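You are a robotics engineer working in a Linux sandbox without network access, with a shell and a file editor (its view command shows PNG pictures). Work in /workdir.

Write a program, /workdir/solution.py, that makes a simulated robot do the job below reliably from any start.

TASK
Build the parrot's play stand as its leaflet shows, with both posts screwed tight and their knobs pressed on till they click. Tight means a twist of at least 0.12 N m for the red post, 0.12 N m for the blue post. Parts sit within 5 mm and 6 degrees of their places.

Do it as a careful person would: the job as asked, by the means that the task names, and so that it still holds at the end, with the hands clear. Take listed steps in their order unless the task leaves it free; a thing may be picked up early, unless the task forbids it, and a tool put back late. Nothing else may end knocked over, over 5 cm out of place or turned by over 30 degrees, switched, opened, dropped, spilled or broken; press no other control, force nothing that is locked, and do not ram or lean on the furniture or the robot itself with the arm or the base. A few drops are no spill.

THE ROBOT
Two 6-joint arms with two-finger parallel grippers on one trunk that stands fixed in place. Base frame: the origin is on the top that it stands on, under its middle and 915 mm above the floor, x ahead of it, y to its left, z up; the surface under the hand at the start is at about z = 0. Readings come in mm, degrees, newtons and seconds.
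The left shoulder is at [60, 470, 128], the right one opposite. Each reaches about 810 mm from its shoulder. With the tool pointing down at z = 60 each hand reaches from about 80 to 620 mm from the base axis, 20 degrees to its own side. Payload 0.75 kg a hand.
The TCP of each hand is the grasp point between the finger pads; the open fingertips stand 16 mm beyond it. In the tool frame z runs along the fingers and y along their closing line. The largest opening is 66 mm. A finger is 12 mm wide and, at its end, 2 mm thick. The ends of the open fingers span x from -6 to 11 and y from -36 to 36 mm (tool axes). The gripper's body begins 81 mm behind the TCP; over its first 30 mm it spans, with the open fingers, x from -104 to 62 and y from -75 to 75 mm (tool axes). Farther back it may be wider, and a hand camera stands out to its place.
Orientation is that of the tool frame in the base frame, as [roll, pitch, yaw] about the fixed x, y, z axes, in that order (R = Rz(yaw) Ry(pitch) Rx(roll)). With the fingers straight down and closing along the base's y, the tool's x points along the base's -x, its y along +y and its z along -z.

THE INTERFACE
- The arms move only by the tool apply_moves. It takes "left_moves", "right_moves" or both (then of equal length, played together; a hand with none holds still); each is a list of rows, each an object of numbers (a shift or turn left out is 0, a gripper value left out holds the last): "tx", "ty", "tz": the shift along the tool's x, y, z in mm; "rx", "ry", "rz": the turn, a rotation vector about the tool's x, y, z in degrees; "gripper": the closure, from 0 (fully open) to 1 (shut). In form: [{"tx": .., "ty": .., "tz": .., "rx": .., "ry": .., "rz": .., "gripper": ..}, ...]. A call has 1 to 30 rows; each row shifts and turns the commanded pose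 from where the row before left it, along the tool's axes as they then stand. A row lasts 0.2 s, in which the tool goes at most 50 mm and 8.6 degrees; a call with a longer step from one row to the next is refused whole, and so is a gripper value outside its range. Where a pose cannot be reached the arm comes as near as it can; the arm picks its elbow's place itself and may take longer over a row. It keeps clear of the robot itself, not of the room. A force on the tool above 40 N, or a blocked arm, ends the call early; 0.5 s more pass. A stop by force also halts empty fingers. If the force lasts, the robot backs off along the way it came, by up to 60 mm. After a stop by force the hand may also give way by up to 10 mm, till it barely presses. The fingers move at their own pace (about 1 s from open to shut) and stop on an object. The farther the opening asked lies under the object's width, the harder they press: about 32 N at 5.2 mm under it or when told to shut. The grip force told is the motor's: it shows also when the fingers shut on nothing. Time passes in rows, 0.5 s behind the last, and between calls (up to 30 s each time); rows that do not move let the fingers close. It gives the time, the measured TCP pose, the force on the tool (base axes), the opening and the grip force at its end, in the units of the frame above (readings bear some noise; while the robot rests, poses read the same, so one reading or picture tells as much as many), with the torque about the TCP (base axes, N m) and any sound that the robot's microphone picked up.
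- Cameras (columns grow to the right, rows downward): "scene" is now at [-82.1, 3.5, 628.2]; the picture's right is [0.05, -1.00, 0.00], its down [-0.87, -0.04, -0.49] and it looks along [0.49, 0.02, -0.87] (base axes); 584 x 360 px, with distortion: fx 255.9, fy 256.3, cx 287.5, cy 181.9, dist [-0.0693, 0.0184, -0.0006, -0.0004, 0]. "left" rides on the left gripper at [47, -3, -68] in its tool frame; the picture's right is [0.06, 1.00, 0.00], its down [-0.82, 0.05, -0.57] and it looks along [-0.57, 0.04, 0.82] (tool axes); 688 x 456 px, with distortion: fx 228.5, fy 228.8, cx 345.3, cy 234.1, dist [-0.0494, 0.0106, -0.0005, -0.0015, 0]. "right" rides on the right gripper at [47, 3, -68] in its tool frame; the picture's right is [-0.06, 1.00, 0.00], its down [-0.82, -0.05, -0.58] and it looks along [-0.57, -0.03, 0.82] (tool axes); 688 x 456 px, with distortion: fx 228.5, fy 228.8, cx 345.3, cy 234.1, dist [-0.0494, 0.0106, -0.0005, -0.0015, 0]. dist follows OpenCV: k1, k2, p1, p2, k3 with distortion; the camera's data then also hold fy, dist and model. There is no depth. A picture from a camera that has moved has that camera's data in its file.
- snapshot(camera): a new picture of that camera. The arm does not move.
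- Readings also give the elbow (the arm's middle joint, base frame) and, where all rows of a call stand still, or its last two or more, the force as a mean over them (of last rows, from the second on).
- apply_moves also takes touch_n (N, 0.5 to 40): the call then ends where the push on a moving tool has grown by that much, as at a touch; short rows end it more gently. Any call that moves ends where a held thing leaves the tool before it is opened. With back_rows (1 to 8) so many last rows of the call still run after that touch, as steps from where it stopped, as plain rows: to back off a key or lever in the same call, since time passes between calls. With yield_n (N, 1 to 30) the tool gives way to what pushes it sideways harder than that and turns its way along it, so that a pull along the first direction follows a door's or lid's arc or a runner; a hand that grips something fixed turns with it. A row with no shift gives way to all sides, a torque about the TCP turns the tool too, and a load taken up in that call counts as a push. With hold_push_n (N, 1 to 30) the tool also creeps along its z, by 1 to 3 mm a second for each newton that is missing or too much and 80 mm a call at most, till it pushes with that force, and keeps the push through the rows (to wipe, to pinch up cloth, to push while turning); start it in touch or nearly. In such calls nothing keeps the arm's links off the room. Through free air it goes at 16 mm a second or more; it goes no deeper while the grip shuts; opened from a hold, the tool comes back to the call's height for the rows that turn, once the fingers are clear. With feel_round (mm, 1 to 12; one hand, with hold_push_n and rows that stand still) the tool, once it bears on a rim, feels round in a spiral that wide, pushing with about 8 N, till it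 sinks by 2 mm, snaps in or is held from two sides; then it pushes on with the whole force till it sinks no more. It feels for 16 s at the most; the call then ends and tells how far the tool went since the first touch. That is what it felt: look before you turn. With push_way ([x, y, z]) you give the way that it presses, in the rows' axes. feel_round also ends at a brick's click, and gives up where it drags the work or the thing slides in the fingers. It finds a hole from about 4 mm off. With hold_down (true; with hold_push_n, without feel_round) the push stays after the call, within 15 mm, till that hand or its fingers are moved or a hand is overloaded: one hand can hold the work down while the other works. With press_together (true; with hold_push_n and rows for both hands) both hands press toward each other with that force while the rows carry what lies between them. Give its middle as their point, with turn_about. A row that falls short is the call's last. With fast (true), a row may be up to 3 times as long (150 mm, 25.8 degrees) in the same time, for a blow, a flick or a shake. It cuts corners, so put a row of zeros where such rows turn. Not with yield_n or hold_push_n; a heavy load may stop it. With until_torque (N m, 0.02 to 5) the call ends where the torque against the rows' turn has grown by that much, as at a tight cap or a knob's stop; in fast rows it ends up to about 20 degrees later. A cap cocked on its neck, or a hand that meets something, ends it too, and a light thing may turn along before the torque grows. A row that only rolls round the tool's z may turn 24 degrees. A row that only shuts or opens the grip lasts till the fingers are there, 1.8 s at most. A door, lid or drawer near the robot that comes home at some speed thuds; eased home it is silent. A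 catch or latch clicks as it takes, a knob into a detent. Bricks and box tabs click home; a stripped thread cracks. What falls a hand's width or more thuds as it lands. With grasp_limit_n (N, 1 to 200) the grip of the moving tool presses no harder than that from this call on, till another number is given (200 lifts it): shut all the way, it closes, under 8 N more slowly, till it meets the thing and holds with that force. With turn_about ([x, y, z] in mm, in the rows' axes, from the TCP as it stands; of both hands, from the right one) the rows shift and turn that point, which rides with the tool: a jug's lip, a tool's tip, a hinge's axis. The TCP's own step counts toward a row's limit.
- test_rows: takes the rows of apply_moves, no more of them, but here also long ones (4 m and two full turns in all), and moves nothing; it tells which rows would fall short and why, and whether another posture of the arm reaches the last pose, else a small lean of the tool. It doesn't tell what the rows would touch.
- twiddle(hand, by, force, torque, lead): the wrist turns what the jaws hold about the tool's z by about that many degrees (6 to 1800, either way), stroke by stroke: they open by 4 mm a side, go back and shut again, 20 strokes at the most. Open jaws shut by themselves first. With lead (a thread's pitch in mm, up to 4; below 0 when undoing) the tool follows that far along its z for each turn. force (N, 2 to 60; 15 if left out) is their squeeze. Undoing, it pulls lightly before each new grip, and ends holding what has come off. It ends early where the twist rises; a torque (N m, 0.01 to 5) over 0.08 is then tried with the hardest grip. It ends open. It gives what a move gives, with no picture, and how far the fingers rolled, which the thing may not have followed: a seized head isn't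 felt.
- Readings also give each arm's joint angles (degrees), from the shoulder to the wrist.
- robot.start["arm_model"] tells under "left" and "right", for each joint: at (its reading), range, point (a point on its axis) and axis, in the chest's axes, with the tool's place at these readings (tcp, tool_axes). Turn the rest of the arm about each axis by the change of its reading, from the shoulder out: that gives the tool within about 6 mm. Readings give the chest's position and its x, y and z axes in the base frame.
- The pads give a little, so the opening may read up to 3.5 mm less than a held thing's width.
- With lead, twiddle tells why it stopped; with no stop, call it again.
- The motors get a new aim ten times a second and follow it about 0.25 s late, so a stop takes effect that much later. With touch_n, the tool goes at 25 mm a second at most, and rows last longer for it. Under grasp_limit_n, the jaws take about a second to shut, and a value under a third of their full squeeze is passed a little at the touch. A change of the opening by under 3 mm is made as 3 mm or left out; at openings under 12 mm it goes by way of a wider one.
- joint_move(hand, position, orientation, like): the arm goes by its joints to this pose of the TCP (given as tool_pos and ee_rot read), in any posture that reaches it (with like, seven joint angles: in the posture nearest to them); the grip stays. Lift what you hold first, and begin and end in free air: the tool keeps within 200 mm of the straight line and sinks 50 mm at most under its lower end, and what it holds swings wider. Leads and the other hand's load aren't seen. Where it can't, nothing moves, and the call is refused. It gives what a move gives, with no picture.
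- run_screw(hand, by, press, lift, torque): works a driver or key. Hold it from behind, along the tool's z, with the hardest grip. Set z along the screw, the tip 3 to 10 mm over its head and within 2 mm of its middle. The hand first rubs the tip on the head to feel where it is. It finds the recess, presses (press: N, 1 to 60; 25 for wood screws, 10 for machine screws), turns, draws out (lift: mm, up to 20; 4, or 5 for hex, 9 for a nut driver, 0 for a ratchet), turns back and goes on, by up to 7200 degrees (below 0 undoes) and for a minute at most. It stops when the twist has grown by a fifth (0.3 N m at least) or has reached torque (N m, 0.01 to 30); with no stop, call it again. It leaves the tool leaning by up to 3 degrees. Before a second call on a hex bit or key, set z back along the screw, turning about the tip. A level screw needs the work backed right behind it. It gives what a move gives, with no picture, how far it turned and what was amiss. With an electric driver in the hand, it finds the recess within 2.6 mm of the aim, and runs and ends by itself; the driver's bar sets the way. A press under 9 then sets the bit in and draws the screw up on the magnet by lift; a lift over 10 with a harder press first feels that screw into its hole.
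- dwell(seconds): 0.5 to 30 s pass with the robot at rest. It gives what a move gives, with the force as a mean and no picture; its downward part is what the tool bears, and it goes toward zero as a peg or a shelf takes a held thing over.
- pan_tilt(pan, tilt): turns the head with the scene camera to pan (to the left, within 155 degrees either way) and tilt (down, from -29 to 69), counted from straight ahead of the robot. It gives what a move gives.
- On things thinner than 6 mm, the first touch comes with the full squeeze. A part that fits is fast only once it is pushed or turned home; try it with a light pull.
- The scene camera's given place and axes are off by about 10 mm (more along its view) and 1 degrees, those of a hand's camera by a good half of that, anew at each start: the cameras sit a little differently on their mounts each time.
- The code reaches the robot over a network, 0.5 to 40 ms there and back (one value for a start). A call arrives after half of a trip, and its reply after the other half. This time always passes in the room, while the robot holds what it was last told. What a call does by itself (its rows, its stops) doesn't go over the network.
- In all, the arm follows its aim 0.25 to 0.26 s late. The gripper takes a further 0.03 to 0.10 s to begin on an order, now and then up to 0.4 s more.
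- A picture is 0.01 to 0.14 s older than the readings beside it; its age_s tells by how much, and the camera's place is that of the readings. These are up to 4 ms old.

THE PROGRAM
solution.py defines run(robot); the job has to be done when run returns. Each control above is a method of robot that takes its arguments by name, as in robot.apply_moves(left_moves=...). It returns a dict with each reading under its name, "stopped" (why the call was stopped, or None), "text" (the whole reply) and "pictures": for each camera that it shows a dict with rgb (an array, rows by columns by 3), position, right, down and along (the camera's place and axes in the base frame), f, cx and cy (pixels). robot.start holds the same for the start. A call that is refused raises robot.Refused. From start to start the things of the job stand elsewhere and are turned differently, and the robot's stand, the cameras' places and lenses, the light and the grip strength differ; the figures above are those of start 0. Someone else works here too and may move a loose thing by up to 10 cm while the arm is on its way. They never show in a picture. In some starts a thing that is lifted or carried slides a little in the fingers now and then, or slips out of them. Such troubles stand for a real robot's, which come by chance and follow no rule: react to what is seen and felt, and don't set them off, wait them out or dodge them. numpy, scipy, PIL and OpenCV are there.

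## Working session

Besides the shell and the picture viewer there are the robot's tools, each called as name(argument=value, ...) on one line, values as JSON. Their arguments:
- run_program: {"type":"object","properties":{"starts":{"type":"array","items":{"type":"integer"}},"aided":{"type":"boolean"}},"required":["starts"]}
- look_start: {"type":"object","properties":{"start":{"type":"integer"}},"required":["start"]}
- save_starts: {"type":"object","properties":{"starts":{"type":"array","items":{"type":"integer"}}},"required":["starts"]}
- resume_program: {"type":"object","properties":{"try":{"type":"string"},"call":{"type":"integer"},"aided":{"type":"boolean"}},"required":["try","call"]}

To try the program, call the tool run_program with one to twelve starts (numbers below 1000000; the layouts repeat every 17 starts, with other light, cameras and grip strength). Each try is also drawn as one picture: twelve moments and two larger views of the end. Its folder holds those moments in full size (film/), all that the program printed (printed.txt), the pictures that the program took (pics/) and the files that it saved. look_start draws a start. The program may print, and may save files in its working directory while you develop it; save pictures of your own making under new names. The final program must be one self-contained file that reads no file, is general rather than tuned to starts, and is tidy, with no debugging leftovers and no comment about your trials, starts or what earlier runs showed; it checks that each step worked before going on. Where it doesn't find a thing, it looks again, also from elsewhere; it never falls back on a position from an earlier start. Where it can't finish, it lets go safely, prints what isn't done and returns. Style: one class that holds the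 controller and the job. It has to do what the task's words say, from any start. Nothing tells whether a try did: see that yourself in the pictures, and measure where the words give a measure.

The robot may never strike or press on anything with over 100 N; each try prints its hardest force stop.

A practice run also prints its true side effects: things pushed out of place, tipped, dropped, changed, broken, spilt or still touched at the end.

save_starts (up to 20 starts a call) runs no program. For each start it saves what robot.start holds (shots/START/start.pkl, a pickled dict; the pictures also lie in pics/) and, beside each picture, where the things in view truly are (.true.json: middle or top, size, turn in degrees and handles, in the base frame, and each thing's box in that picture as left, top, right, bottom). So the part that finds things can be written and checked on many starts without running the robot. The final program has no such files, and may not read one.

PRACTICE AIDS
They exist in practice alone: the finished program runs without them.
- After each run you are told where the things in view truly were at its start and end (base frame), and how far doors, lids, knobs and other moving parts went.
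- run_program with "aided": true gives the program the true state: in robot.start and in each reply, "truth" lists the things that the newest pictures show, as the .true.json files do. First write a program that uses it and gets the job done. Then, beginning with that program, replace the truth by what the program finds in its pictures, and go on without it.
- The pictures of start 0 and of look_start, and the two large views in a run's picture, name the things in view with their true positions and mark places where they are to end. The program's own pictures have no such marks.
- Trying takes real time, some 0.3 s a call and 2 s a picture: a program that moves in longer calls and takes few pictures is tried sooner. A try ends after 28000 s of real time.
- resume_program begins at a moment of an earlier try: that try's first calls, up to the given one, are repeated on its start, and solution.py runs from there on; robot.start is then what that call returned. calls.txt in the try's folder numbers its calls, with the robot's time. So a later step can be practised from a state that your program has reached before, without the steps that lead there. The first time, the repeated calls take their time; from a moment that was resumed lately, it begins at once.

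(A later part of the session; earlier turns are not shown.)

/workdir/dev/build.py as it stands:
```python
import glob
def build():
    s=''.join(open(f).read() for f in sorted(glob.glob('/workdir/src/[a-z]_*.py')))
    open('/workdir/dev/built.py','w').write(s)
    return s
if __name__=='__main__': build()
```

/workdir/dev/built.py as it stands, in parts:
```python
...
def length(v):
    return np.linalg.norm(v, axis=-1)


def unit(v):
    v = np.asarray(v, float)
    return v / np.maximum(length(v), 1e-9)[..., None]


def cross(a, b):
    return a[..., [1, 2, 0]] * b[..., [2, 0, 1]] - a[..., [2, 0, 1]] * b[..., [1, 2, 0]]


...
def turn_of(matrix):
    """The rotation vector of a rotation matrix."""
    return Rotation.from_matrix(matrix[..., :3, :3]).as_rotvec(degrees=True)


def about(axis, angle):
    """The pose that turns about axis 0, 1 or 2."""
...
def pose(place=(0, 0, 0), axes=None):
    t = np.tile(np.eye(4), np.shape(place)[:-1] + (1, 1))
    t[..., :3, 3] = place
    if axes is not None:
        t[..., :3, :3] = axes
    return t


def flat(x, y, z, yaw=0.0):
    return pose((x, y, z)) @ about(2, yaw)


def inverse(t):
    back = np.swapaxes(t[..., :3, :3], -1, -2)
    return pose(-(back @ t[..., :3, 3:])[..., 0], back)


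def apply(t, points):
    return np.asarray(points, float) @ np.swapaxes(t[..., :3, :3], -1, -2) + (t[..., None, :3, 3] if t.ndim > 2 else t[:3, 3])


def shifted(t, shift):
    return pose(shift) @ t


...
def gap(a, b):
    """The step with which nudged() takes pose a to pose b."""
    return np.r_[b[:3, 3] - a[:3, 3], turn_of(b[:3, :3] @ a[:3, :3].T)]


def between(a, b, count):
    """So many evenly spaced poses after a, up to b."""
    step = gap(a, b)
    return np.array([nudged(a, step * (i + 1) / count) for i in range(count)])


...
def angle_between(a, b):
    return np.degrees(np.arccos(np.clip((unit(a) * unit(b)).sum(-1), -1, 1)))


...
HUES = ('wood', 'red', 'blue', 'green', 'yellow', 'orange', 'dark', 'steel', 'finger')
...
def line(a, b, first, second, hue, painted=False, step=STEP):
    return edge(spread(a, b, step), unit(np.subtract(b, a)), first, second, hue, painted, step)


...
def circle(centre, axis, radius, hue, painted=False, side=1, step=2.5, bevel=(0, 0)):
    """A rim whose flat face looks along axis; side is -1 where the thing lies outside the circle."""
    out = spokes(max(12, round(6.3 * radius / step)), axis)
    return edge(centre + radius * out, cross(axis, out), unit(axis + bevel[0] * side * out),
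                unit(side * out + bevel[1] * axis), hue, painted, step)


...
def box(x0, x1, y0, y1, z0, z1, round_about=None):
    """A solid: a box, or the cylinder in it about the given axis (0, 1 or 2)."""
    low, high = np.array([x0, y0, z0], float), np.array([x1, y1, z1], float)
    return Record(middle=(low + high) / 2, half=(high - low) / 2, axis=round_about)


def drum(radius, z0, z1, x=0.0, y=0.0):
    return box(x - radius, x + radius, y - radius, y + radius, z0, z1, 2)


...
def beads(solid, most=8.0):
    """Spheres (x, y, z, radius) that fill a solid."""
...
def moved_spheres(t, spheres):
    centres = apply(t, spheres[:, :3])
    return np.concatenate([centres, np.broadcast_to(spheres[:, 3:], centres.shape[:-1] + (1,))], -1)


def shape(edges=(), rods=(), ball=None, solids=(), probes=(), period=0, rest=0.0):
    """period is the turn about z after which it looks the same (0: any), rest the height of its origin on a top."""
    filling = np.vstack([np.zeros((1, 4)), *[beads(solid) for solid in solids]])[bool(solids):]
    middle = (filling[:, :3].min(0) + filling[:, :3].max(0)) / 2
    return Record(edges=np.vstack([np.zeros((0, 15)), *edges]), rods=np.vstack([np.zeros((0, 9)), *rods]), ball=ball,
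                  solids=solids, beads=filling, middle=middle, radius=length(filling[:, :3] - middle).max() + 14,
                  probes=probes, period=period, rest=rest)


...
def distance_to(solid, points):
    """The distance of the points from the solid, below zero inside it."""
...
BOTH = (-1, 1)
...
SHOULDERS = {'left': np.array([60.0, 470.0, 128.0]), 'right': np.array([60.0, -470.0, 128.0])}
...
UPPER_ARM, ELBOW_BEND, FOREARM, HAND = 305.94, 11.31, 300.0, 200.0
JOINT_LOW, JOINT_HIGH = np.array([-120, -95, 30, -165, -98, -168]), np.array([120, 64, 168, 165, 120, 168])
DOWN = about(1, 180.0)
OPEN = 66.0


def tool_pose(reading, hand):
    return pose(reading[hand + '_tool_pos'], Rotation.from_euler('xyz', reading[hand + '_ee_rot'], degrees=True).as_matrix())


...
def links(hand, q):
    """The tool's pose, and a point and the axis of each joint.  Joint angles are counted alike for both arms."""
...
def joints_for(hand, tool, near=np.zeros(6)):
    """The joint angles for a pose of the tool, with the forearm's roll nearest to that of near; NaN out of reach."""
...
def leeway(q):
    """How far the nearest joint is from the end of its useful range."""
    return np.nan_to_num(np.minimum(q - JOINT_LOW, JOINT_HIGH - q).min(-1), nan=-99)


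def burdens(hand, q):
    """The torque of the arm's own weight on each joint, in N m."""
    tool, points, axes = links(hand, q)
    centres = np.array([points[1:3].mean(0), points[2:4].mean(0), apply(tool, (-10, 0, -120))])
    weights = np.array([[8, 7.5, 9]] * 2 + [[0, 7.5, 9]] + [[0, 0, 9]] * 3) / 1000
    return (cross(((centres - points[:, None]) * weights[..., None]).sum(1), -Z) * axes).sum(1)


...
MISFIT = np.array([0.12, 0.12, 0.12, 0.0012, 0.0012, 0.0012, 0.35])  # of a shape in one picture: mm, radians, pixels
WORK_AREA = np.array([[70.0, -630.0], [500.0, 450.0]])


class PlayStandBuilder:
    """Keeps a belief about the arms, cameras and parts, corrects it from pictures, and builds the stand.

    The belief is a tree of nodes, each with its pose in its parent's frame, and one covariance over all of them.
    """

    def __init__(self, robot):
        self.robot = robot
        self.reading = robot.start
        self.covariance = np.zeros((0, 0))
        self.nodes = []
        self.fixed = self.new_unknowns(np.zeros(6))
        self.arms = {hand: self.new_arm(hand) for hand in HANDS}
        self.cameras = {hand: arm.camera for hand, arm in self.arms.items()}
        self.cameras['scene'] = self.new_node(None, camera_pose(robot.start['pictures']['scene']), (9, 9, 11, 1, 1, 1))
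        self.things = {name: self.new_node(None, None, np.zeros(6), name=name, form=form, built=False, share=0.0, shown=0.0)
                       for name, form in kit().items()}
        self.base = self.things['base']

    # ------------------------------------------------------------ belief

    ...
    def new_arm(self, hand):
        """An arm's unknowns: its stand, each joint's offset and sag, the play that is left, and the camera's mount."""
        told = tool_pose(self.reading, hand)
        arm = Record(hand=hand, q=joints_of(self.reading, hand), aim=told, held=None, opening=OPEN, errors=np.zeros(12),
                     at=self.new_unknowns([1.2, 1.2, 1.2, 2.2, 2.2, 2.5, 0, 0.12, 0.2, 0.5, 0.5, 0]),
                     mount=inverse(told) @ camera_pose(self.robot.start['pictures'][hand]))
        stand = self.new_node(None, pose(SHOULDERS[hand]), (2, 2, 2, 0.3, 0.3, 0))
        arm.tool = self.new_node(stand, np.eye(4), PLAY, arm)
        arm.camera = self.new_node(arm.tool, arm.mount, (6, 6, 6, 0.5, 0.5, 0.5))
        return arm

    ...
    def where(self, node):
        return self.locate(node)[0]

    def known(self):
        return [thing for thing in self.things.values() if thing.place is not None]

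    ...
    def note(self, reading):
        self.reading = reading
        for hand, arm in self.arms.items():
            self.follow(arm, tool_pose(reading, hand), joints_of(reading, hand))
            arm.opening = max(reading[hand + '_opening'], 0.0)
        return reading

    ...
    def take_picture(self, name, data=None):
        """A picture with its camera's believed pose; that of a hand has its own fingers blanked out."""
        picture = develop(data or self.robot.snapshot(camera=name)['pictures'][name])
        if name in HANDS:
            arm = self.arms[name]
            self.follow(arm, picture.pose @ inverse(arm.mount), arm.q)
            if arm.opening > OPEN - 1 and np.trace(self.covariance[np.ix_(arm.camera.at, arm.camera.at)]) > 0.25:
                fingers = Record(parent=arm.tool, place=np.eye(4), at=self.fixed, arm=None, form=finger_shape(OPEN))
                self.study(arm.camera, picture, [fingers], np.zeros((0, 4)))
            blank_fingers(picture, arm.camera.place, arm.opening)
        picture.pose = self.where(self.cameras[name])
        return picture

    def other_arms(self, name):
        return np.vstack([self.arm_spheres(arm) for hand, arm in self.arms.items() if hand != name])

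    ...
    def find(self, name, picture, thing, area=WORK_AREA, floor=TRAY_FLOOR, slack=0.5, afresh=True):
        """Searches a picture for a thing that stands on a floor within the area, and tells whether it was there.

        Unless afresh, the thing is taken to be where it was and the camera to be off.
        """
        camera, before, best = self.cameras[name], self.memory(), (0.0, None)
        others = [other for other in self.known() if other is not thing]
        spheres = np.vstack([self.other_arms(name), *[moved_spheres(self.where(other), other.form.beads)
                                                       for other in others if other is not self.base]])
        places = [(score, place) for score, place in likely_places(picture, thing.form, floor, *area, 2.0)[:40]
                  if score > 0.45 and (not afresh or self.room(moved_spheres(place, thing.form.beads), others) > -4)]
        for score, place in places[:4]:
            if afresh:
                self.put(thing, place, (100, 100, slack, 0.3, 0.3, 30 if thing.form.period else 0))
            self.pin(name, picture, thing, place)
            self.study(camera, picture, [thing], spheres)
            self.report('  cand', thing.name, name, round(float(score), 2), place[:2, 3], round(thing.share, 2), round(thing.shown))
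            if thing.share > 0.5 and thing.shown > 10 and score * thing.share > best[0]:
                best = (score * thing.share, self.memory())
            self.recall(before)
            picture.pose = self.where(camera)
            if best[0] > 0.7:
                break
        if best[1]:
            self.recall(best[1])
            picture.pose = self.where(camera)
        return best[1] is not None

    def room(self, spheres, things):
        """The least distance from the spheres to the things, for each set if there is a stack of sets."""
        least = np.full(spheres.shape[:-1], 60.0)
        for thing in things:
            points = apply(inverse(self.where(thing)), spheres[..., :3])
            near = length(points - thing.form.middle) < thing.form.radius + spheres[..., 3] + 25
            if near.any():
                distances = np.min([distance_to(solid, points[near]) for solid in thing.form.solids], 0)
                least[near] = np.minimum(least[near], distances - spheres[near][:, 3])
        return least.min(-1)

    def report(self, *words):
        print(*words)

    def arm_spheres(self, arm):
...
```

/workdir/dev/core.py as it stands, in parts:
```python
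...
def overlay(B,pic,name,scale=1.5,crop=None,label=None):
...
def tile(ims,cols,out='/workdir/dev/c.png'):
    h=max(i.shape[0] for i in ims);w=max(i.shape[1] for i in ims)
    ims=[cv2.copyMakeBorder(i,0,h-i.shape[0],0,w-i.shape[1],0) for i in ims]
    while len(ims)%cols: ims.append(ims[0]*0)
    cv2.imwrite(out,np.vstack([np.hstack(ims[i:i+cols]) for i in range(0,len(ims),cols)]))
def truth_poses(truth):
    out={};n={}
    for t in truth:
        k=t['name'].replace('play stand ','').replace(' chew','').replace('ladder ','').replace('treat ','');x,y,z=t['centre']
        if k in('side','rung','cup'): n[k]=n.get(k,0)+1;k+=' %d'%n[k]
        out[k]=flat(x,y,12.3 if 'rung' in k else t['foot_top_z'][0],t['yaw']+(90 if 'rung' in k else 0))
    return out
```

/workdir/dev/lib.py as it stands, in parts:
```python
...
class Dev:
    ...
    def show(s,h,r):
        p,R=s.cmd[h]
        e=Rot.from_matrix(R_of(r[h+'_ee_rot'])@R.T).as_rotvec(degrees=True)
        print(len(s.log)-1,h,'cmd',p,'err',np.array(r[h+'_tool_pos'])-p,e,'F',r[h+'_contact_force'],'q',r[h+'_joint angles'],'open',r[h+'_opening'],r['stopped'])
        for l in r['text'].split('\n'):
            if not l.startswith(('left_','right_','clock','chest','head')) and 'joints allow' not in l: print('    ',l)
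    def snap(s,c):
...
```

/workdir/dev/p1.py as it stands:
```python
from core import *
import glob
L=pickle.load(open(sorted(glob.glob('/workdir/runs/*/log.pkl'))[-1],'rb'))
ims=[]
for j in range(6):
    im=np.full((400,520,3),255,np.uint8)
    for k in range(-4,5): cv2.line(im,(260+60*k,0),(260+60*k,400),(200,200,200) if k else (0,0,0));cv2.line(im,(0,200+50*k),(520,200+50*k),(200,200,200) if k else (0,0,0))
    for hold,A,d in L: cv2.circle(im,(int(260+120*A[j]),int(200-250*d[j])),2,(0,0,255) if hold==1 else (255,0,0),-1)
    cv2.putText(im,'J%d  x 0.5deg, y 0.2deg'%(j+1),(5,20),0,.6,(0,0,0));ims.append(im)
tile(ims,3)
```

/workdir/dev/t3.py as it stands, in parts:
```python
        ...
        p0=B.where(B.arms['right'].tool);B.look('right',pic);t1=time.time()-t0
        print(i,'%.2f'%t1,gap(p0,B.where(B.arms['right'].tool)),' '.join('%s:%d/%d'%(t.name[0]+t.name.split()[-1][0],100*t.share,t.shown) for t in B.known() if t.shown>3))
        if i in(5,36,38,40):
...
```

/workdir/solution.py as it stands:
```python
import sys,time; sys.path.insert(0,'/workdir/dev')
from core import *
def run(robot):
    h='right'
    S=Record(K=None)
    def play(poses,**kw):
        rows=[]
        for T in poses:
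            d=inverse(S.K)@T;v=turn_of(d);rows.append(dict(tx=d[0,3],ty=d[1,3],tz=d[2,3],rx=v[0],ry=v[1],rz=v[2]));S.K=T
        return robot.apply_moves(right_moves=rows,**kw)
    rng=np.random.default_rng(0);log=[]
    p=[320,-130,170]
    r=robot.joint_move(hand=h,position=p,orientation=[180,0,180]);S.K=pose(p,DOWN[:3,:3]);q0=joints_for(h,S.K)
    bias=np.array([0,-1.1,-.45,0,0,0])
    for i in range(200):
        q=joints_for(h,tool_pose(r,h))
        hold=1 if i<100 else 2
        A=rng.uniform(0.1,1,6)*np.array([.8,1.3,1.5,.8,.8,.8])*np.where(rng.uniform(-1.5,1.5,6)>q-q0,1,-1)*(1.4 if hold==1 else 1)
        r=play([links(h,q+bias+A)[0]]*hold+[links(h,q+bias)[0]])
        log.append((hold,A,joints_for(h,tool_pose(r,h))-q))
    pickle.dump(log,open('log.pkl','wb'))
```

run_program(starts=[2])

```text
start 2: the program ran to its end; ended at 204 s after 201 calls; force stops 0; side effects: none; picture: runs/008_start2/film.png
truly, at the start (base frame, mm): play stand base middle [267.0, -90.0, 18.0], turned -90.0 degrees; ladder side middle [358.0, -378.0, 72.0], turned 4.0 degrees; ladder side middle [418.0, -373.0, 72.0], turned 4.0 degrees; ladder rung middle [254.0, -332.0, 12.0], turned -86.0 degrees; ladder rung middle [259.0, -391.0, 12.0], turned -86.0 degrees; ladder rung middle [264.0, -451.0, 12.0], turned -86.0 degrees; ladder rung middle [268.0, -511.0, 12.0], turned -86.0 degrees; treat cup middle [168.0, 288.0, 22.0], turned -86.0 degrees; treat cup middle [174.0, 199.0, 22.0], turned -86.0 degrees; yellow chew ring middle [408.0, -494.0, 13.0], turned -86.0 degrees; green chew ring middle [259.0, 169.0, 13.0], turned -86.0 degrees; perch middle [268.0, 107.0, 14.0], turned 4.0 degrees; red post middle [341.0, 299.0, 111.0], turned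 -86.0 degrees; red knob middle [253.0, 304.0, 18.0], turned -86.0 degrees; blue post middle [346.0, 224.0, 111.0], turned -86.0 degrees; blue knob middle [256.0, 242.0, 18.0], turned -86.0 degrees
truly, at the end (base frame, mm): play stand base middle [267.0, -90.0, 18.0], turned -90.0 degrees; ladder side middle [358.0, -378.0, 72.0], turned 4.0 degrees; ladder side middle [418.0, -373.0, 72.0], turned 4.0 degrees; ladder rung middle [254.0, -332.0, 12.0], turned -86.0 degrees; ladder rung middle [259.0, -391.0, 12.0], turned -86.0 degrees; ladder rung middle [264.0, -451.0, 12.0], turned -86.0 degrees; ladder rung middle [268.0, -511.0, 12.0], turned -86.0 degrees; treat cup middle [168.0, 288.0, 22.0], turned -86.0 degrees; treat cup middle [174.0, 199.0, 22.0], turned -86.0 degrees; yellow chew ring middle [408.0, -494.0, 13.0], turned -86.0 degrees; green chew ring middle [259.0, 169.0, 13.0], turned -86.0 degrees; perch middle [268.0, 107.0, 14.0], turned 4.0 degrees; red post middle [341.0, 299.0, 111.0], turned -86.0 degrees; red knob middle [253.0, 304.0, 18.0], turned -86.0 degrees; blue post middle [346.0, 224.0, 111.0], turned -86.0 degrees; blue knob middle [256.0, 242.0, 18.0], turned -86.0 degrees
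```

```bash
cd /workdir; python3 dev/p1.py
```

```text
(no output)
```

View /workdir/dev/c.png

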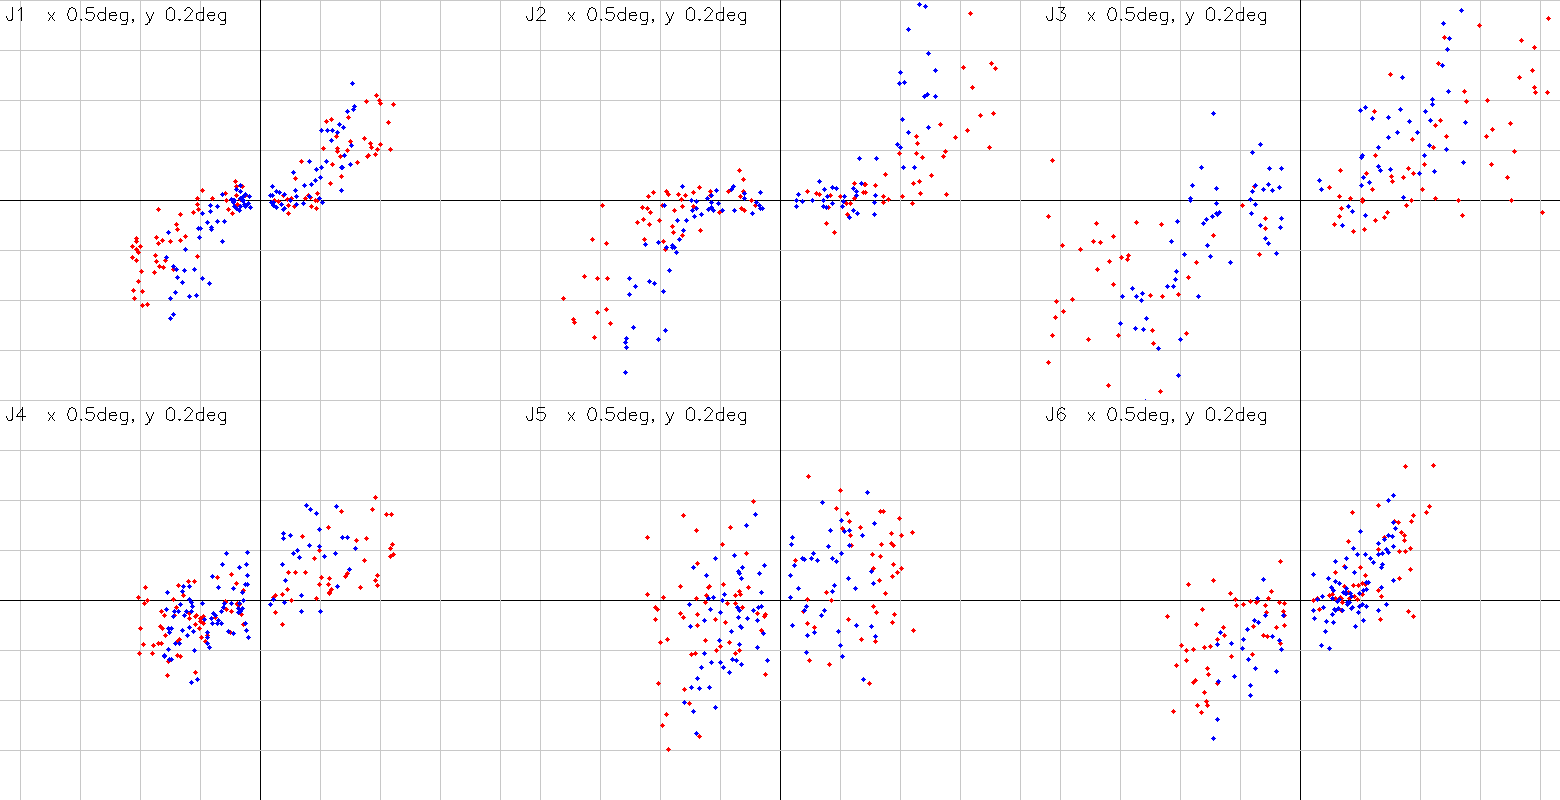

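```bash
cd /workdir; cat > dev/p2.py <<'E'
from core import *
L=pickle.load(open('/workdir/runs/008_start2/log.pkl','rb'))
for H in (1,2):
    A=np.array([l[1] for l in L if l[0]==H]);D=np.array([l[2] for l in L if l[0]==H])
    dz=lambda a,d:np.sign(a)*np.maximum(np.abs(a)-d,0)
    F=np.c_[dz(A,np.array([.3,.8,.4,.1,.1,.2])),np.roll(D,1,0),np.ones(len(A))]
    C=np.linalg.lstsq(F,D,rcond=None)[0];R=D-F@C
    print(C.T);print(R.std(0));print(np.corrcoef(R.T))
    q=joints_for('right',pose([320,-130,170],DOWN[:3,:3]));T,P,Ax=links('right',q);J=np.radians(cross(Ax,T[:3,3]-P))
    print((R@J).std(0),q)
E
python3 dev/p2.py
```

```text
[[ 0.41  0.01 -0.   -0.02  0.02 -0.   -0.11  0.01 -0.02 -0.06  0.01  0.1   0.01]
 [-0.04  0.45  0.02 -0.01  0.02  0.02  0.04 -0.02 -0.   -0.08 -0.03 -0.03 -0.  ]
 [ 0.02  0.03  0.27 -0.06 -0.01 -0.03 -0.1  -0.29 -0.02 -0.08 -0.03  0.03 -0.03]
 [ 0.01 -0.01 -0.01  0.2  -0.02 -0.    0.07  0.04  0.    0.04 -0.    0.    0.02]
 [-0.04  0.04  0.03  0.04  0.15 -0.   -0.    0.11 -0.1  -0.    0.01 -0.02  0.01]
 [-0.05  0.02 -0.01  0.    0.01  0.33  0.06 -0.01 -0.04 -0.01  0.08 -0.08 -0.01]]
[0.07 0.1  0.2  0.09 0.19 0.12]
[[ 1.   -0.06  0.05 -0.18 -0.01  0.38]
 [-0.06  1.   -0.44  0.08  0.1  -0.22]
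 [ 0.05 -0.44  1.   -0.12 -0.7   0.2 ]
 [-0.18  0.08 -0.12  1.    0.17 -0.26]
 [-0.01  0.1  -0.7   0.17  1.   -0.13]
 [ 0.38 -0.22  0.2  -0.26 -0.13  1.  ]]
[0.61 0.58 0.98] [52.59 13.85 82.84  0.   83.32 52.59]
[[ 0.72  0.03  0.02  0.04 -0.02  0.04 -0.03 -0.01  0.02  0.   -0.02 -0.06 -0.02]
 [-0.06  1.21  0.01 -0.04 -0.06 -0.09  0.04  0.03  0.05 -0.06  0.02 -0.03  0.01]
 [ 0.14 -0.05  0.5  -0.02  0.1  -0.   -0.02 -0.06 -0.09  0.03 -0.19 -0.07  0.04]
 [-0.05 -0.03 -0.01  0.31 -0.01 -0.01 -0.07 -0.03 -0.02 -0.04 -0.06  0.11  0.05]
 [-0.1   0.02  0.04  0.03  0.25 -0.02 -0.04 -0.03 -0.01  0.22  0.14  0.1   0.  ]
 [ 0.05  0.06  0.04  0.01 -0.06  0.51  0.11  0.02  0.03 -0.05  0.05 -0.2  -0.07]]
[0.08 0.11 0.16 0.1  0.17 0.09]
[[ 1.    0.16 -0.3  -0.27  0.14  0.43]
 [ 0.16  1.   -0.46  0.1   0.27  0.12]
 [-0.3  -0.46  1.    0.08 -0.54 -0.12]
 [-0.27  0.1   0.08  1.    0.01 -0.28]
 [ 0.14  0.27 -0.54  0.01  1.   -0.05]
 [ 0.43  0.12 -0.12 -0.28 -0.05  1.  ]]
[0.55 0.65 0.85] [52.59 13.85 82.84  0.   83.32 52.59]
```

```bash
cd /workdir; python3 - <<'E'
s=open('solution.py').read()
s=s[:s.index("    for i in range(200)")]+'''    c=q0+bias;r=play([links(h,c)[0]]*3)
    for step,n in((.06,25),(-.06,45),(.25,8),(.02,20),(0,5),(-.25,8),(-.02,20)):
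        for i in range(n):
            c=c+step*np.array([.6,1,-1,.6,.6,.6]);r=play([links(h,c)[0]]);log.append((c-q0-bias,joints_for(h,tool_pose(r,h))-q0))
    pickle.dump(log,open('log.pkl','wb'))
'''
open('solution.py','w').write(s)
E
cat > dev/p1.py <<'E'
from core import *
import glob
L=np.array(pickle.load(open(sorted(glob.glob('/workdir/runs/*/log.pkl'))[-1],'rb')))
ims=[]
for j in range(6):
    im=np.full((400,540,3),255,np.uint8)
    for k in range(-4,5): cv2.line(im,(0,200+50*k),(540,200+50*k),(200,200,200) if k else (0,0,0))
    for i,(c,q) in enumerate(L):
        cv2.circle(im,(4*i+5,int(200-100*c[j])),1,(0,0,255),-1);cv2.circle(im,(4*i+5,int(200-100*q[j])),2,(255,0,0),-1)
    cv2.putText(im,'J%d  y 0.5deg'%(j+1),(5,20),0,.6,(0,0,0));ims.append(im)
tile(ims,3)
E
```

```text
(no output)
```

run_program(starts=[2])

```text
start 2: the program ran to its end; ended at 95 s after 133 calls; force stops 0; side effects: none; picture: runs/009_start2/film.png
truly, at the start (base frame, mm): play stand base middle [267.0, -90.0, 18.0], turned -90.0 degrees; ladder side middle [358.0, -378.0, 72.0], turned 4.0 degrees; ladder side middle [418.0, -373.0, 72.0], turned 4.0 degrees; ladder rung middle [254.0, -332.0, 12.0], turned -86.0 degrees; ladder rung middle [259.0, -391.0, 12.0], turned -86.0 degrees; ladder rung middle [264.0, -451.0, 12.0], turned -86.0 degrees; ladder rung middle [268.0, -511.0, 12.0], turned -86.0 degrees; treat cup middle [168.0, 288.0, 22.0], turned -86.0 degrees; treat cup middle [174.0, 199.0, 22.0], turned -86.0 degrees; yellow chew ring middle [408.0, -494.0, 13.0], turned -86.0 degrees; green chew ring middle [259.0, 169.0, 13.0], turned -86.0 degrees; perch middle [268.0, 107.0, 14.0], turned 4.0 degrees; red post middle [341.0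, 299.0, 111.0], turned -86.0 degrees; red knob middle [253.0, 304.0, 18.0], turned -86.0 degrees; blue post middle [346.0, 224.0, 111.0], turned -86.0 degrees; blue knob middle [256.0, 242.0, 18.0], turned -86.0 degrees
truly, at the end (base frame, mm): play stand base middle [267.0, -90.0, 18.0], turned -90.0 degrees; ladder side middle [358.0, -378.0, 72.0], turned 4.0 degrees; ladder side middle [418.0, -373.0, 72.0], turned 4.0 degrees; ladder rung middle [254.0, -332.0, 12.0], turned -86.0 degrees; ladder rung middle [259.0, -391.0, 12.0], turned -86.0 degrees; ladder rung middle [264.0, -451.0, 12.0], turned -86.0 degrees; ladder rung middle [268.0, -511.0, 12.0], turned -86.0 degrees; treat cup middle [168.0, 288.0, 22.0], turned -86.0 degrees; treat cup middle [174.0, 199.0, 22.0], turned -86.0 degrees; yellow chew ring middle [408.0, -494.0, 13.0], turned -86.0 degrees; green chew ring middle [259.0, 169.0, 13.0], turned -86.0 degrees; perch middle [268.0, 107.0, 14.0], turned 4.0 degrees; red post middle [341.0, 299.0, 111.0], turned -86.0 degrees; red knob middle [253.0, 304.0, 18.0], turned -86.0 degrees; blue post middle [346.0, 224.0, 111.0], turned -86.0 degrees; blue knob middle [256.0, 242.0, 18.0], turned -86.0 degrees
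```

```bash
cd /workdir; python3 dev/p1.py
```

```text
(no output)
```

View /workdir/dev/c.png

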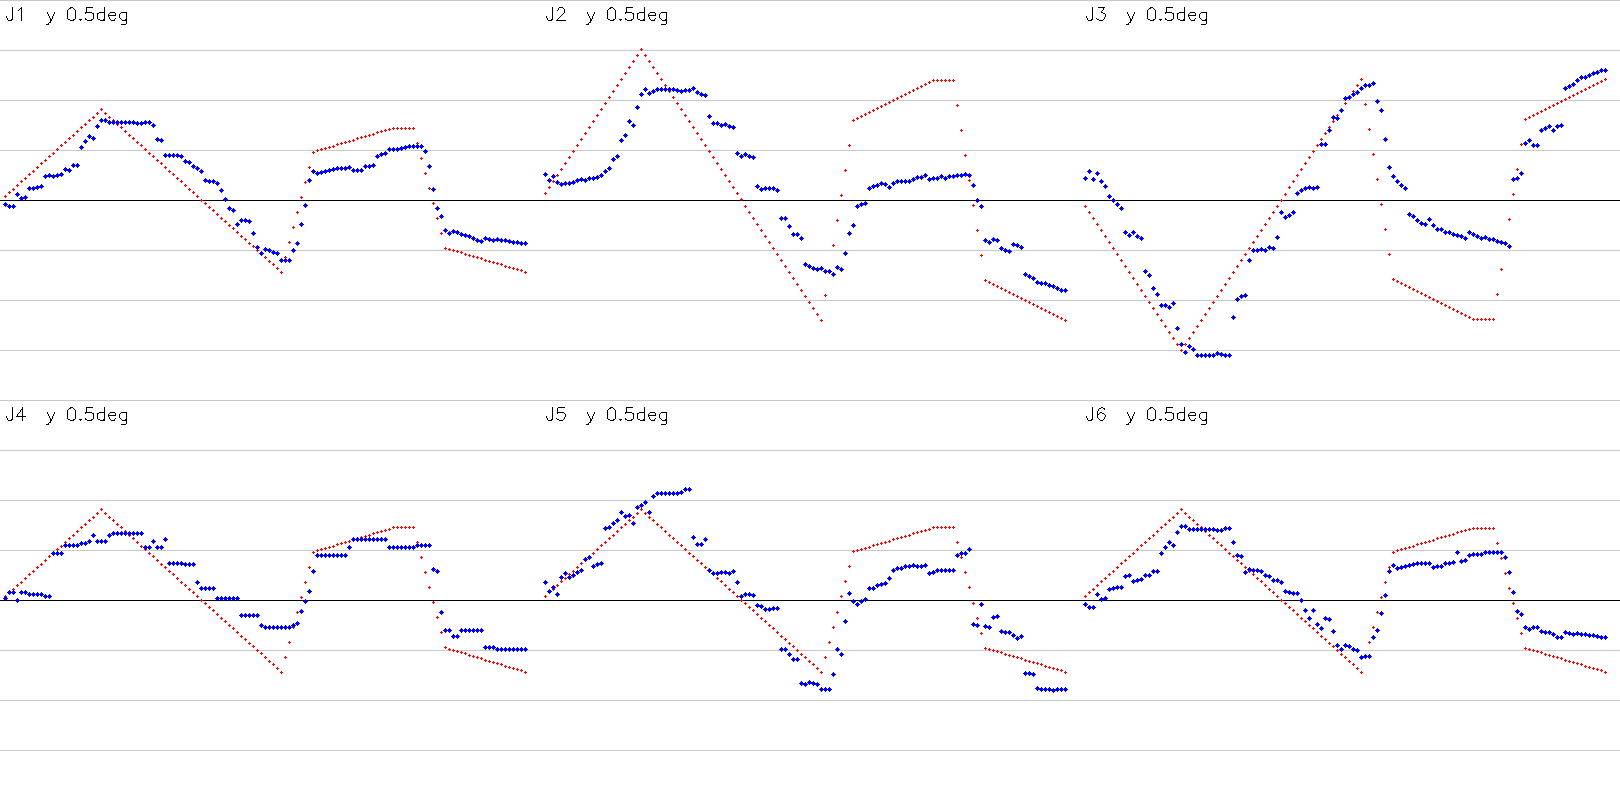

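```bash
cd /workdir
python3 - <<'E'
import sys;sys.path.insert(0,'/workdir/dev')
from core import *
for p in([300,-180,200],[330,-60,170],[320,-130,170],[300,-180,150]):
    q=joints_for('right',pose(p,DOWN[:3,:3]));print(q,burdens('right',q))
p='/workdir/src/f_belief.py';s=open(p).read()
s=s[:s.index("    def room(self")]
s=s.replace("aim=told, held=None,","aim=told, held=None, closure=0.0,")
open(p,'w').write(s)
E
cat >> src/e_arm.py <<'E'


def finger_spheres(opening):
    rows = [(2.7 + x, 1.5, 14, 2) for x in (-3.5, 3.5)] + [(2 + x, 3.5, 7, 3) for x in (-4.5, 4.5)]
    rows += [(1 + x, 6, -2, 4.5) for x in (-5.5, 5.5)] + [(x, 9, -13, 6.5) for x in (-7, 6)]
    rows += [(x, 13, -27, 9) for x in (-9, 7)] + [(x, 19, -45, 14) for x in (-12, 6)] + [(x, 22, -65, 16) for x in (-14, 6)]
    return np.vstack([(np.array(rows) + [0, opening / 2, 0, 0]) * [1, sign, 1, 1] for sign in BOTH])


GRIPPER = np.vstack([beads(solid, 12) for solid in (
    box(-25, 20, -75, 75, -115, -81), box(32, 62, -18, 18, -85, -53), box(-104, -55, -25, 25, -125, -81),
    box(-60, 45, -20, 20, -125, -95), box(-28, 28, -32, 32, -170, -115))])


def arm_spheres(hand, q, opening):
    """Spheres that fill the arm; those of the gripper's body and the links leave some room to spare."""
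    tool, points, _ = links(hand, q)
    shares = np.linspace(0, 1, 8)[:, None]
    limbs = [points[..., k, None, :] * (1 - shares) + points[..., k + 1, None, :] * shares for k in (1, 2)]
    limbs = np.concatenate(limbs, -2)
    return np.concatenate([moved_spheres(tool, np.vstack([finger_spheres(opening), GRIPPER + [0, 0, 0, 3]])),
                           np.concatenate([limbs, np.full(limbs.shape[:-1] + (1,), 48.0)], -1)], -2)
E
cat > src/g_motion.py <<'E'

    # ------------------------------------------------------------ room
    # Joint angles in plans are the true ones; as_told() turns them into readings.

    def posture(self, arm):
        return arm.q + arm.errors[:6] + arm.errors[6:] * burdens(arm.hand, arm.q)

    def as_told(self, arm, q):
        return q - arm.errors[:6] - arm.errors[6:] * burdens(arm.hand, q - arm.errors[:6])

    def footing(self, arm):
        return arm.tool.parent.place @ pose(-SHOULDERS[arm.hand])

    def joints_to(self, arm, tools, near=np.zeros(6)):
        return joints_for(arm.hand, inverse(self.footing(arm)) @ tools @ inverse(arm.tool.place), near)

    def arm_spheres(self, arm, q=None, opening=None):
        spheres = arm_spheres(arm.hand, self.posture(arm) if q is None else q, arm.opening if opening is None else opening)
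        spheres[..., :3] = apply(self.footing(arm), spheres[..., :3])
        return spheres

    def room(self, spheres, things):
        """The least distance from the spheres to the things and the surroundings, for each set in a stack of sets."""
        least = np.minimum(spheres[..., 2] - spheres[..., 3], 40.0)
        for form, place in [(thing.form, self.where(thing)) for thing in things] + [(form, np.eye(4)) for form in SURROUNDINGS]:
            points = apply(inverse(place), spheres[..., :3])
            near = (np.abs(points - form.middle) < form.half + spheres[..., 3:] + 25).all(-1)
            if near.any():
                distances = np.min([distance_to(solid, points[near]) for solid in form.solids], 0)
                least[near] = np.minimum(least[near], distances - spheres[near][:, 3])
        return least.min(-1)

    def clearance(self, arm, q, opening=None, with_load=True, with_other=True):
        """How far the arm, and what it holds, keep from everything else at each of these postures."""
        spheres = self.arm_spheres(arm, q, opening)[..., :-16 + 16 or None, :]
        if arm.held and with_load:
            tools = self.footing(arm) @ links(arm.hand, q)[0]
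            spheres = np.concatenate([spheres, moved_spheres(tools @ arm.held.place, arm.held.form.beads)], -2)
        least = self.room(spheres, [thing for thing in self.known() if thing is not arm.held])
        if any(thing.place is None for thing in self.things.values()) and self.surveying:
            least = np.minimum(least, (spheres[..., 16:-16, 2] - spheres[..., 16:-16, 3]).min(-1) - TALLEST_PART)
        if with_other:
            least = np.minimum(least, sphere_gap(spheres, self.other_arms(arm.hand)))
        return least

    def rate(self, arm, tools, opening, near=np.zeros(6), with_other=False):
        """Costs and joint angles for a stack of ways, each a list of tool poses; the cost is infinite where one fails."""
        q = self.joints_to(arm, tools, near)
        spare = leeway(q - arm.errors[:6]).min(-1)
        fine = (spare > 0) & (np.abs(q[..., 4]).min(-1) > 10) & (np.abs(np.diff(q, axis=-2, prepend=q[..., :1, :])).max((-1, -2)) < 45)
        costs = np.full(fine.shape, np.inf)
        if fine.any():
            clear = np.concatenate([self.clearance(arm, some, opening, False, with_other)
                                    for some in np.array_split(q[fine], fine.sum() // 100 + 1)])
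            costs[fine] = np.where(clear.min(-1) > 0, 0, np.inf) + (
                3 * (np.maximum(12 - clear, 0) / 12).mean(-1) + np.maximum(12 - spare[fine], 0) / 8
                + np.maximum(np.abs(q[fine][:, 0, 3]) - 20, 0) / 60 + np.abs(q[fine][:, 0, 5]) / 400
                + np.maximum(30 - np.abs(q[fine][:, 0, 4]), 0) / 20)
        return costs, q

    def plan(self, arm, goal, margin=12.0):
        """A chain of postures that leads the arm to the goal with room to spare."""
        start = self.posture(arm)
        ends = np.array([start, goal])
        at_ends, tips = np.minimum(self.clearance(arm, ends), margin), links(arm.hand, ends)[0][:, :3, 3]

        def free(a, b):
            q = np.linspace(a, b, int(np.abs((b - a) * LEVERS).sum() / 25) + 2)
            away = np.abs((q[:, None] - ends) * LEVERS).sum(-1)
            return (self.clearance(arm, q) >= np.minimum((at_ends - 0.5 + 0.08 * away).min(1), margin)).all()

        if free(start, goal):
            return [start, goal]
        chance = np.random.default_rng(0)
        for boldness in (0.3, 0.6, 1.2):
            vias = []
            for end, other in (ends, ends[::-1]):
                tool = links(arm.hand, end)[0]
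                raised = joints_for(arm.hand, np.array([shifted(tool, (Z - back * tool[:3, 2]) * rise / (1 + back))
                                                        for back in (0, 3) for rise in (30, 70, 120, 180)]), end)
                drawn = end + chance.normal(size=(24, 6)) * [15, 15, 25, 15, 40, 40] * boldness + [0, -35 * boldness, 0, 0, 0, 0]
                drawn += (other - end) * chance.uniform(0, 0.4, (24, 1))
                vias.append([end] + [via for via in np.vstack([raised, drawn]) if leeway(via - arm.errors[:6]) > 0 and free(end, via)])
            chains = sorted(([start, a, b, goal] for a in vias[0] for b in vias[1]),
                            key=lambda chain: length(np.diff(chain, axis=0) * LEVERS).sum())
            for chain in chains[:40] + chains[40::6]:
                if free(chain[1], chain[2]):
                    return chain
        raise Trouble(f'the {arm.hand} arm finds no clear way')

    # ------------------------------------------------------------ moving

    def rows_to(self, arm, aims):
        """The rows that take the commanded pose through the aims."""
        rows = []
        for aim in aims:
            step = gap(arm.aim, aim)
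            for part in between(arm.aim, aim, int(max(length(step[:3]) / 49, length(step[3:]) / 8.5)) + 1):
                step = gap(np.eye(4), inverse(arm.aim) @ part)
                rows.append(dict(zip(('tx', 'ty', 'tz', 'rx', 'ry', 'rz'), step.tolist()), gripper=arm.closure))
                arm.aim = part
        return rows

    def command(self, arm, aims, **options):
        """Moves the commanded pose through the aims, and tells why the robot stopped early if it did."""
        for first in range(0, len(aims), 24):
            rows = self.rows_to(arm, aims[first:first + 24])
            for some in (rows[:30], rows[30:]):
                if some and self.note(self.robot.apply_moves(**{arm.hand + '_moves': some}, **options))['stopped']:
                    arm.aim = links(arm.hand, arm.q + self.sag(arm, arm.q))[0]
                    return self.reading['stopped']
        return None

    def sag(self, arm, told):
        """How far the command has to lie from the joint angles for the arm to bear its weight."""
        return -SOFTNESS * burdens(arm.hand, told)

    def track(self, arm, postures, learn=True, **options):
        """Leads the arm through the postures, with the command running ahead by the joints' sag and friction."""
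        aims, before, lead = [], arm.q, np.zeros(6)
        for q in postures:
            told = self.as_told(arm, q)
            lead = np.clip(lead + (told - before) / 0.1, -1, 1)
            aims.append(told + self.sag(arm, told) + FRICTION * lead)
            before = told
        stopped = self.command(arm, links(arm.hand, np.array(aims))[0], **options)
        if learn and not stopped:
            short = told - arm.q
            slack = FRICTION * (1 - np.abs(lead))
            arm.aim = links(arm.hand, aims[-1] - 0.75 * (short - np.clip(short, -slack, slack)))[0]
        return stopped

    def travel(self, arm, goal):
        """Takes the arm to a posture by a clear way."""
        chain = np.array(self.plan(arm, goal))
        dense = np.vstack([np.linspace(a, b, 20, endpoint=False) for a, b in zip(chain, chain[1:])] + [goal])
        tools = links(arm.hand, dense)[0]
        steps = np.max([length(np.diff(tools[:, :3, 3], axis=0)) / 42, length(turn_of(inverse(tools[:-1]) @ tools[1:])) / 7.5,
                        np.abs(np.diff(dense, axis=0)).max(1) / 8], 0)
        clock = np.r_[0, np.cumsum(steps + 1e-9)]
        count = int(clock[-1]) + 1
        times = np.interp(np.arange(1, count + 4), [0, 1, count + 0.01, count + 2], [0, min(0.5, clock[-1] / 3), max(clock[-1] - 0.7, clock[-1] * 2 / 3), clock[-1]])
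        self.expect_free(self.track(arm, np.array([np.interp(times, clock, joint) for joint in dense.T]).T))

    def expect_free(self, stopped):
        if stopped:
            raise Trouble(stopped)

    def glide(self, arm, tool, pace=15.0, **options):
        """Moves the tool along a straight line, by pace a row."""
        here = self.where(arm.tool)
        step = gap(here, tool)
        count = int(max(length(step[:3]), 4 * length(step[3:])) / pace) + 1
        q = self.joints_to(arm, between(here, tool, count), self.posture(arm))
        if leeway(q - arm.errors[:6]).min() < -2.5:
            raise Trouble(f'the {arm.hand} arm cannot reach')
        return self.track(arm, np.vstack([q, q[-1]]), **options)

    def grip(self, arm, opening, **options):
        arm.closure = float(np.clip(1 - opening / OPEN, 0, 1))
        self.command(arm, [arm.aim], **options)

    def park(self, arm):
        self.travel(arm, np.array([8 * np.sign(SHOULDERS[arm.hand][1]), -32, 100, 0, 92, 0]))

    def view(self, arm, point, distance=350.0, leans=(0, 15, 30), way=None, choice=0):
        """Points a hand's camera at a point, from above or from about the given way, and takes a picture."""
        sweet = arm.camera.place[:3, 3] + distance * unit([-0.27, 0, 1])
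        tools = (pose(point) @ about(2, np.arange(0, 360, 15.0))[:, None] @ about(1, -np.array(leans, float)) @ DOWN
                 @ pose(-sweet)).reshape(-1, 1, 4, 4)
        costs, q = self.rate(arm, tools, arm.opening, with_other=True)
        eyes = apply(tools[:, 0], arm.camera.place[None, :3, 3])[:, 0]
        costs += angle_between(eyes - point, Z if way is None else way) / 15 + np.abs(q[:, 0, 5]) / 100
        for k in np.argsort(np.nan_to_num(costs, nan=np.inf))[choice:choice + 3]:
            if costs[k] < np.inf and self.clearance(arm, q[k]) > 5:
                self.travel(arm, q[k, 0])
                return self.take_picture(arm.hand)
        return None
E
cat > src/h_survey.py <<'E'

    # ------------------------------------------------------------ finding the parts

    def survey(self):
        """Finds every part, and learns how each arm and camera lies to its readings."""
        for arm in self.arms.values():
            self.take_picture(arm.hand, self.robot.start['pictures'][arm.hand])
            self.park(arm)
        picture = self.take_picture('scene')
        self.find('scene', picture, self.base, floor=0, slack=0.1)
        for name, thing in self.things.items():
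            if name.split()[0] in HUES:
                self.find('scene', picture, thing)
        for hand, spots in SURVEY_SPOTS.items():
            for count, spot in enumerate(spots):
                picture = self.view(self.arms[hand], np.array([*spot, 0.0]), 370)
                if count == 0:
                    self.find(hand, picture, self.base, floor=0, afresh=False)
                self.look(hand, picture)
                for thing in self.things.values():
                    if thing.place is None:
                        self.find(hand, picture, thing, np.clip(spot + np.array([[-170], [170]]), *WORK_AREA))
            self.park(self.arms[hand])
        self.surveying = False
E
python3 - <<'E'
p='/workdir/src/f_belief.py';s=open(p).read()
s=s.replace('''WORK_AREA = np.array([[70.0, -630.0], [500.0, 450.0]])
''','''WORK_AREA = np.array([[70.0, -630.0], [500.0, 450.0]])
SURVEY_SPOTS = {'left': [(250, 60), (240, 250)], 'right': [(260, -200), (340, -390)]}
TALLEST_PART = 215.0
SURROUNDINGS = [shape(solids=[solid]) for solid in (
    box(475, 600, -200, 200, 0, 100), box(505, 600, -640, 460, 0, 150), box(600, 660, -640, 460, 0, 330),
    box(410, 620, -800, -640, 0, 340), drum(60, 0, 40, 35), box(10, 62, -24, 24, 0, 480))]


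class Trouble(Exception):
    """A step did not go as it should."""
''')
s=s.replace("        self.base = self.things['base']\n","        self.base = self.things['base']\n        self.surveying = True\n")
s=s.replace("self.report('  cand'","self.report('  cand'")
s+='''    def report(self, *words):
        print(*words)
'''
open(p,'w').write(s)
p='/workdir/src/b_shapes.py';s=open(p).read()
s=s.replace('''    filling = np.vstack([np.zeros((1, 4)), *[beads(solid) for solid in solids]])[bool(solids):]
    middle = (filling[:, :3].min(0) + filling[:, :3].max(0)) / 2
''','''    corners = np.array([solid.middle + sign * solid.half for solid in solids for sign in (-1, 1)] or [np.zeros(3)])
    middle, half = (corners.max(0) + corners.min(0)) / 2, np.ptp(corners, axis=0) / 2
''').replace('''solids=solids, beads=filling, middle=middle, radius=length(filling[:, :3] - middle).max() + 14,
                  probes=probes, period=period, rest=rest)''','''solids=solids, beads=np.vstack([np.zeros((0, 4)), *map(beads, solids)]), middle=middle, half=half,
                  radius=length(half) + 2, probes=probes, period=period, rest=rest)''')
s=s.replace("def shape(",'''def sphere_gap(spheres, others):
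    """The least distance from each set in a stack of sets of spheres to the others."""
    squares = (spheres[..., :3] ** 2).sum(-1)[..., None] + (others[:, :3] ** 2).sum(-1) - 2 * spheres[..., :3] @ others[:, :3].T
    return (np.sqrt(np.maximum(squares, 0)) - spheres[..., 3:] - others[:, 3]).min((-1, -2))


def shape(''')
open(p,'w').write(s)
p='/workdir/src/e_arm.py';s=open(p).read()
s=s.replace("OPEN = 66.0\n","""OPEN = 66.0
LEVERS = np.array([8.0, 8.0, 6.5, 3.5, 4.0, 1.8])  # about how far each joint moves the gripper, per degree
SOFTNESS = np.array([0, 0.155, 0.13, 0.3, 0.3, 0])  # of each joint, in degrees per N m
FRICTION = np.array([0.27, 0.6, 0.5, 0.15, 0.22, 0.22])  # how far each joint trails its command
""").replace("165, 120, 168","165, 122, 168")
open(p,'w').write(s)
p='/workdir/src/g_motion.py';s=open(p).read()
s=s.replace("[..., :-16 + 16 or None, :]","").replace("any(thing.place is None for thing in self.things.values()) and self.surveying","self.surveying")
s=s.replace("(spheres[..., 16:-16, 2] - spheres[..., 16:-16, 3])","(spheres[..., :-16, 2] - spheres[..., :-16, 3])")
s=s.replace("""        at_ends, tips = np.minimum(self.clearance(arm, ends), margin), links(arm.hand, ends)[0][:, :3, 3]""","""        at_ends = np.minimum(self.clearance(arm, ends), margin)""")
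open(p,'w').write(s)
E
cat > dev/hooks.py <<'E'
"""Dev wrapper: logs calls, saves overlays and checkpoints."""
from core import *
import built,traceback
class Spy:
    def __init__(s,robot,B): s.r=robot;s.B=B;s.start=robot.start;s.Refused=robot.Refused;s.calls=0;s.last=robot.start;s.truth=robot.start.get('truth')
    def __getattr__(s,name):
        f=getattr(s.r,name)
        def g(**kw):
            s.calls+=1;r=f(**kw)
            if r.get('truth'): s.truth=r['truth']
            if name not in('snapshot','test_rows'):
                s.last=r;extra=[l for l in r['text'].split('\n') if l and not l.startswith(('left_','right_','clock','chest','head')) and 'joints allow' not in l]
                if extra: s.B.report('   TEXT',name,' | '.join(extra))
            return r
        return g
class Dev(PlayStandBuilder):
    def __init__(s,robot,resume=None):
        s.out=open('out.txt','w');s.t0=time.time();s.n=0;s.moves=[];s.verbose=True
        os.makedirs('ov',exist_ok=True);os.makedirs('cp',exist_ok=True)
        if resume:
            d=pickle.load(open(resume,'rb'));s.__dict__.update(d['state']);s.robot=Spy(robot,s);s.robot.calls=d['calls'];s.reading=robot.start
        else: super().__init__(Spy(robot,s))
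    def report(s,*w):
        print('%4d %5.0f'%(s.robot.calls,s.reading.get('clock',0)),*[round(x,2) if isinstance(x,float) else x for x in w],file=s.out,flush=True)
    def checkpoint(s,tag=''):
        st={k:v for k,v in s.__dict__.items() if k not in('out','robot','t0','reading','moves')}
        pickle.dump(dict(state=st,calls=s.robot.calls),open('cp/%d.pkl'%s.robot.calls,'wb'));s.report('CHECKPOINT',tag,'real %.0f'%(time.time()-s.t0))
    def look(s,name,picture=None):
        cam=s.cameras[name];picture=picture or s.take_picture(name);p0=s.where(cam);super().look(name,picture)
        if s.verbose: s.report('  look',name,gap(p0,s.where(cam)),' '.join('%s:%d/%d'%(t.name[0]+t.name.split()[-1][0],100*t.share,t.shown) for t in s.known() if t.shown>5))
        cv2.imwrite('ov/%04d_%s.jpg'%(s.robot.calls,name),overlay(s,picture,name,1.5,label='%d %s'%(s.robot.calls,name)),[cv2.IMWRITE_JPEG_QUALITY,90])
        return picture
    def track(s,arm,postures,learn=True,**o):
        q0=arm.q.copy();r=super().track(arm,postures,learn,**o)
        s.moves.append((arm.hand,q0,[s.as_told(arm,q) for q in postures[-4:]],arm.q.copy(),learn,r,len(postures),s.robot.calls))
        return r
    def errors(s):
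        if not s.robot.truth: return
        TR=truth_poses(s.robot.truth);o=[]
        for t in s.known():
            c=[v for k,v in TR.items() if k==t.name or t.name[-1].isdigit() and k[:3]==t.name[:3]]
            if c: P=s.where(t);Q=min(c,key=lambda Q:length(Q[:3,3]-P[:3,3]));o.append('%s %s'%(t.name,(P[:3,3]-Q[:3,3]).round().astype(int)))
        s.report('ERR',' '.join(o))
    def guarded(s,f):
        try: f()
        except Exception: s.report(traceback.format_exc());print(traceback.format_exc()[-400:])
        pickle.dump(s.moves,open('moves.pkl','wb'));s.report('END real %.0f'%(time.time()-s.t0))
E
cat > solution.py <<'E'
import sys; sys.path.insert(0,'/workdir/dev')
from hooks import *
def run(robot):
    B=Dev(robot)
    def job():
        B.survey();B.look('scene');B.errors();B.checkpoint('survey')
        for a in B.arms.values(): B.report(a.errors,gap(a.mount,a.camera.place),a.tool.parent.place[:3,3])
        R,L=B.arms['right'],B.arms['left'];out=[]
        for k,yaw in enumerate((0,90,180)):
            B.travel(R,B.joints_to(R,flat(260,-120,130,yaw)@DOWN))
            B.look('right')
            p=B.view(L,np.array([260,-120,200.]),300,(45,60,70,80),Y+.1*Z) if k==0 else B.take_picture('left')
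            B.look('left',p);out.append((p,B.where(R.tool)))
        pickle.dump(out,open('grip.pkl','wb'))
    B.guarded(job)
E
python3 dev/build.py; python3 -c "
import sys;sys.path.insert(0,'dev')
from hooks import *
print(len(GRIPPER))"
```

```text
[50.39  3.34 91.24  0.   85.41 50.39] [0.   5.46 3.87 0.07 0.06 0.  ]
[56.63 27.3  62.13  0.   90.56 56.63] [0.   7.79 3.87 0.08 0.05 0.  ]
[52.59 13.85 82.84  0.   83.32 52.59] [0.   6.52 3.85 0.07 0.05 0.  ]
[50.39  4.85 99.    0.   76.14 50.39] [0.   5.52 3.77 0.07 0.06 0.  ]
143
```

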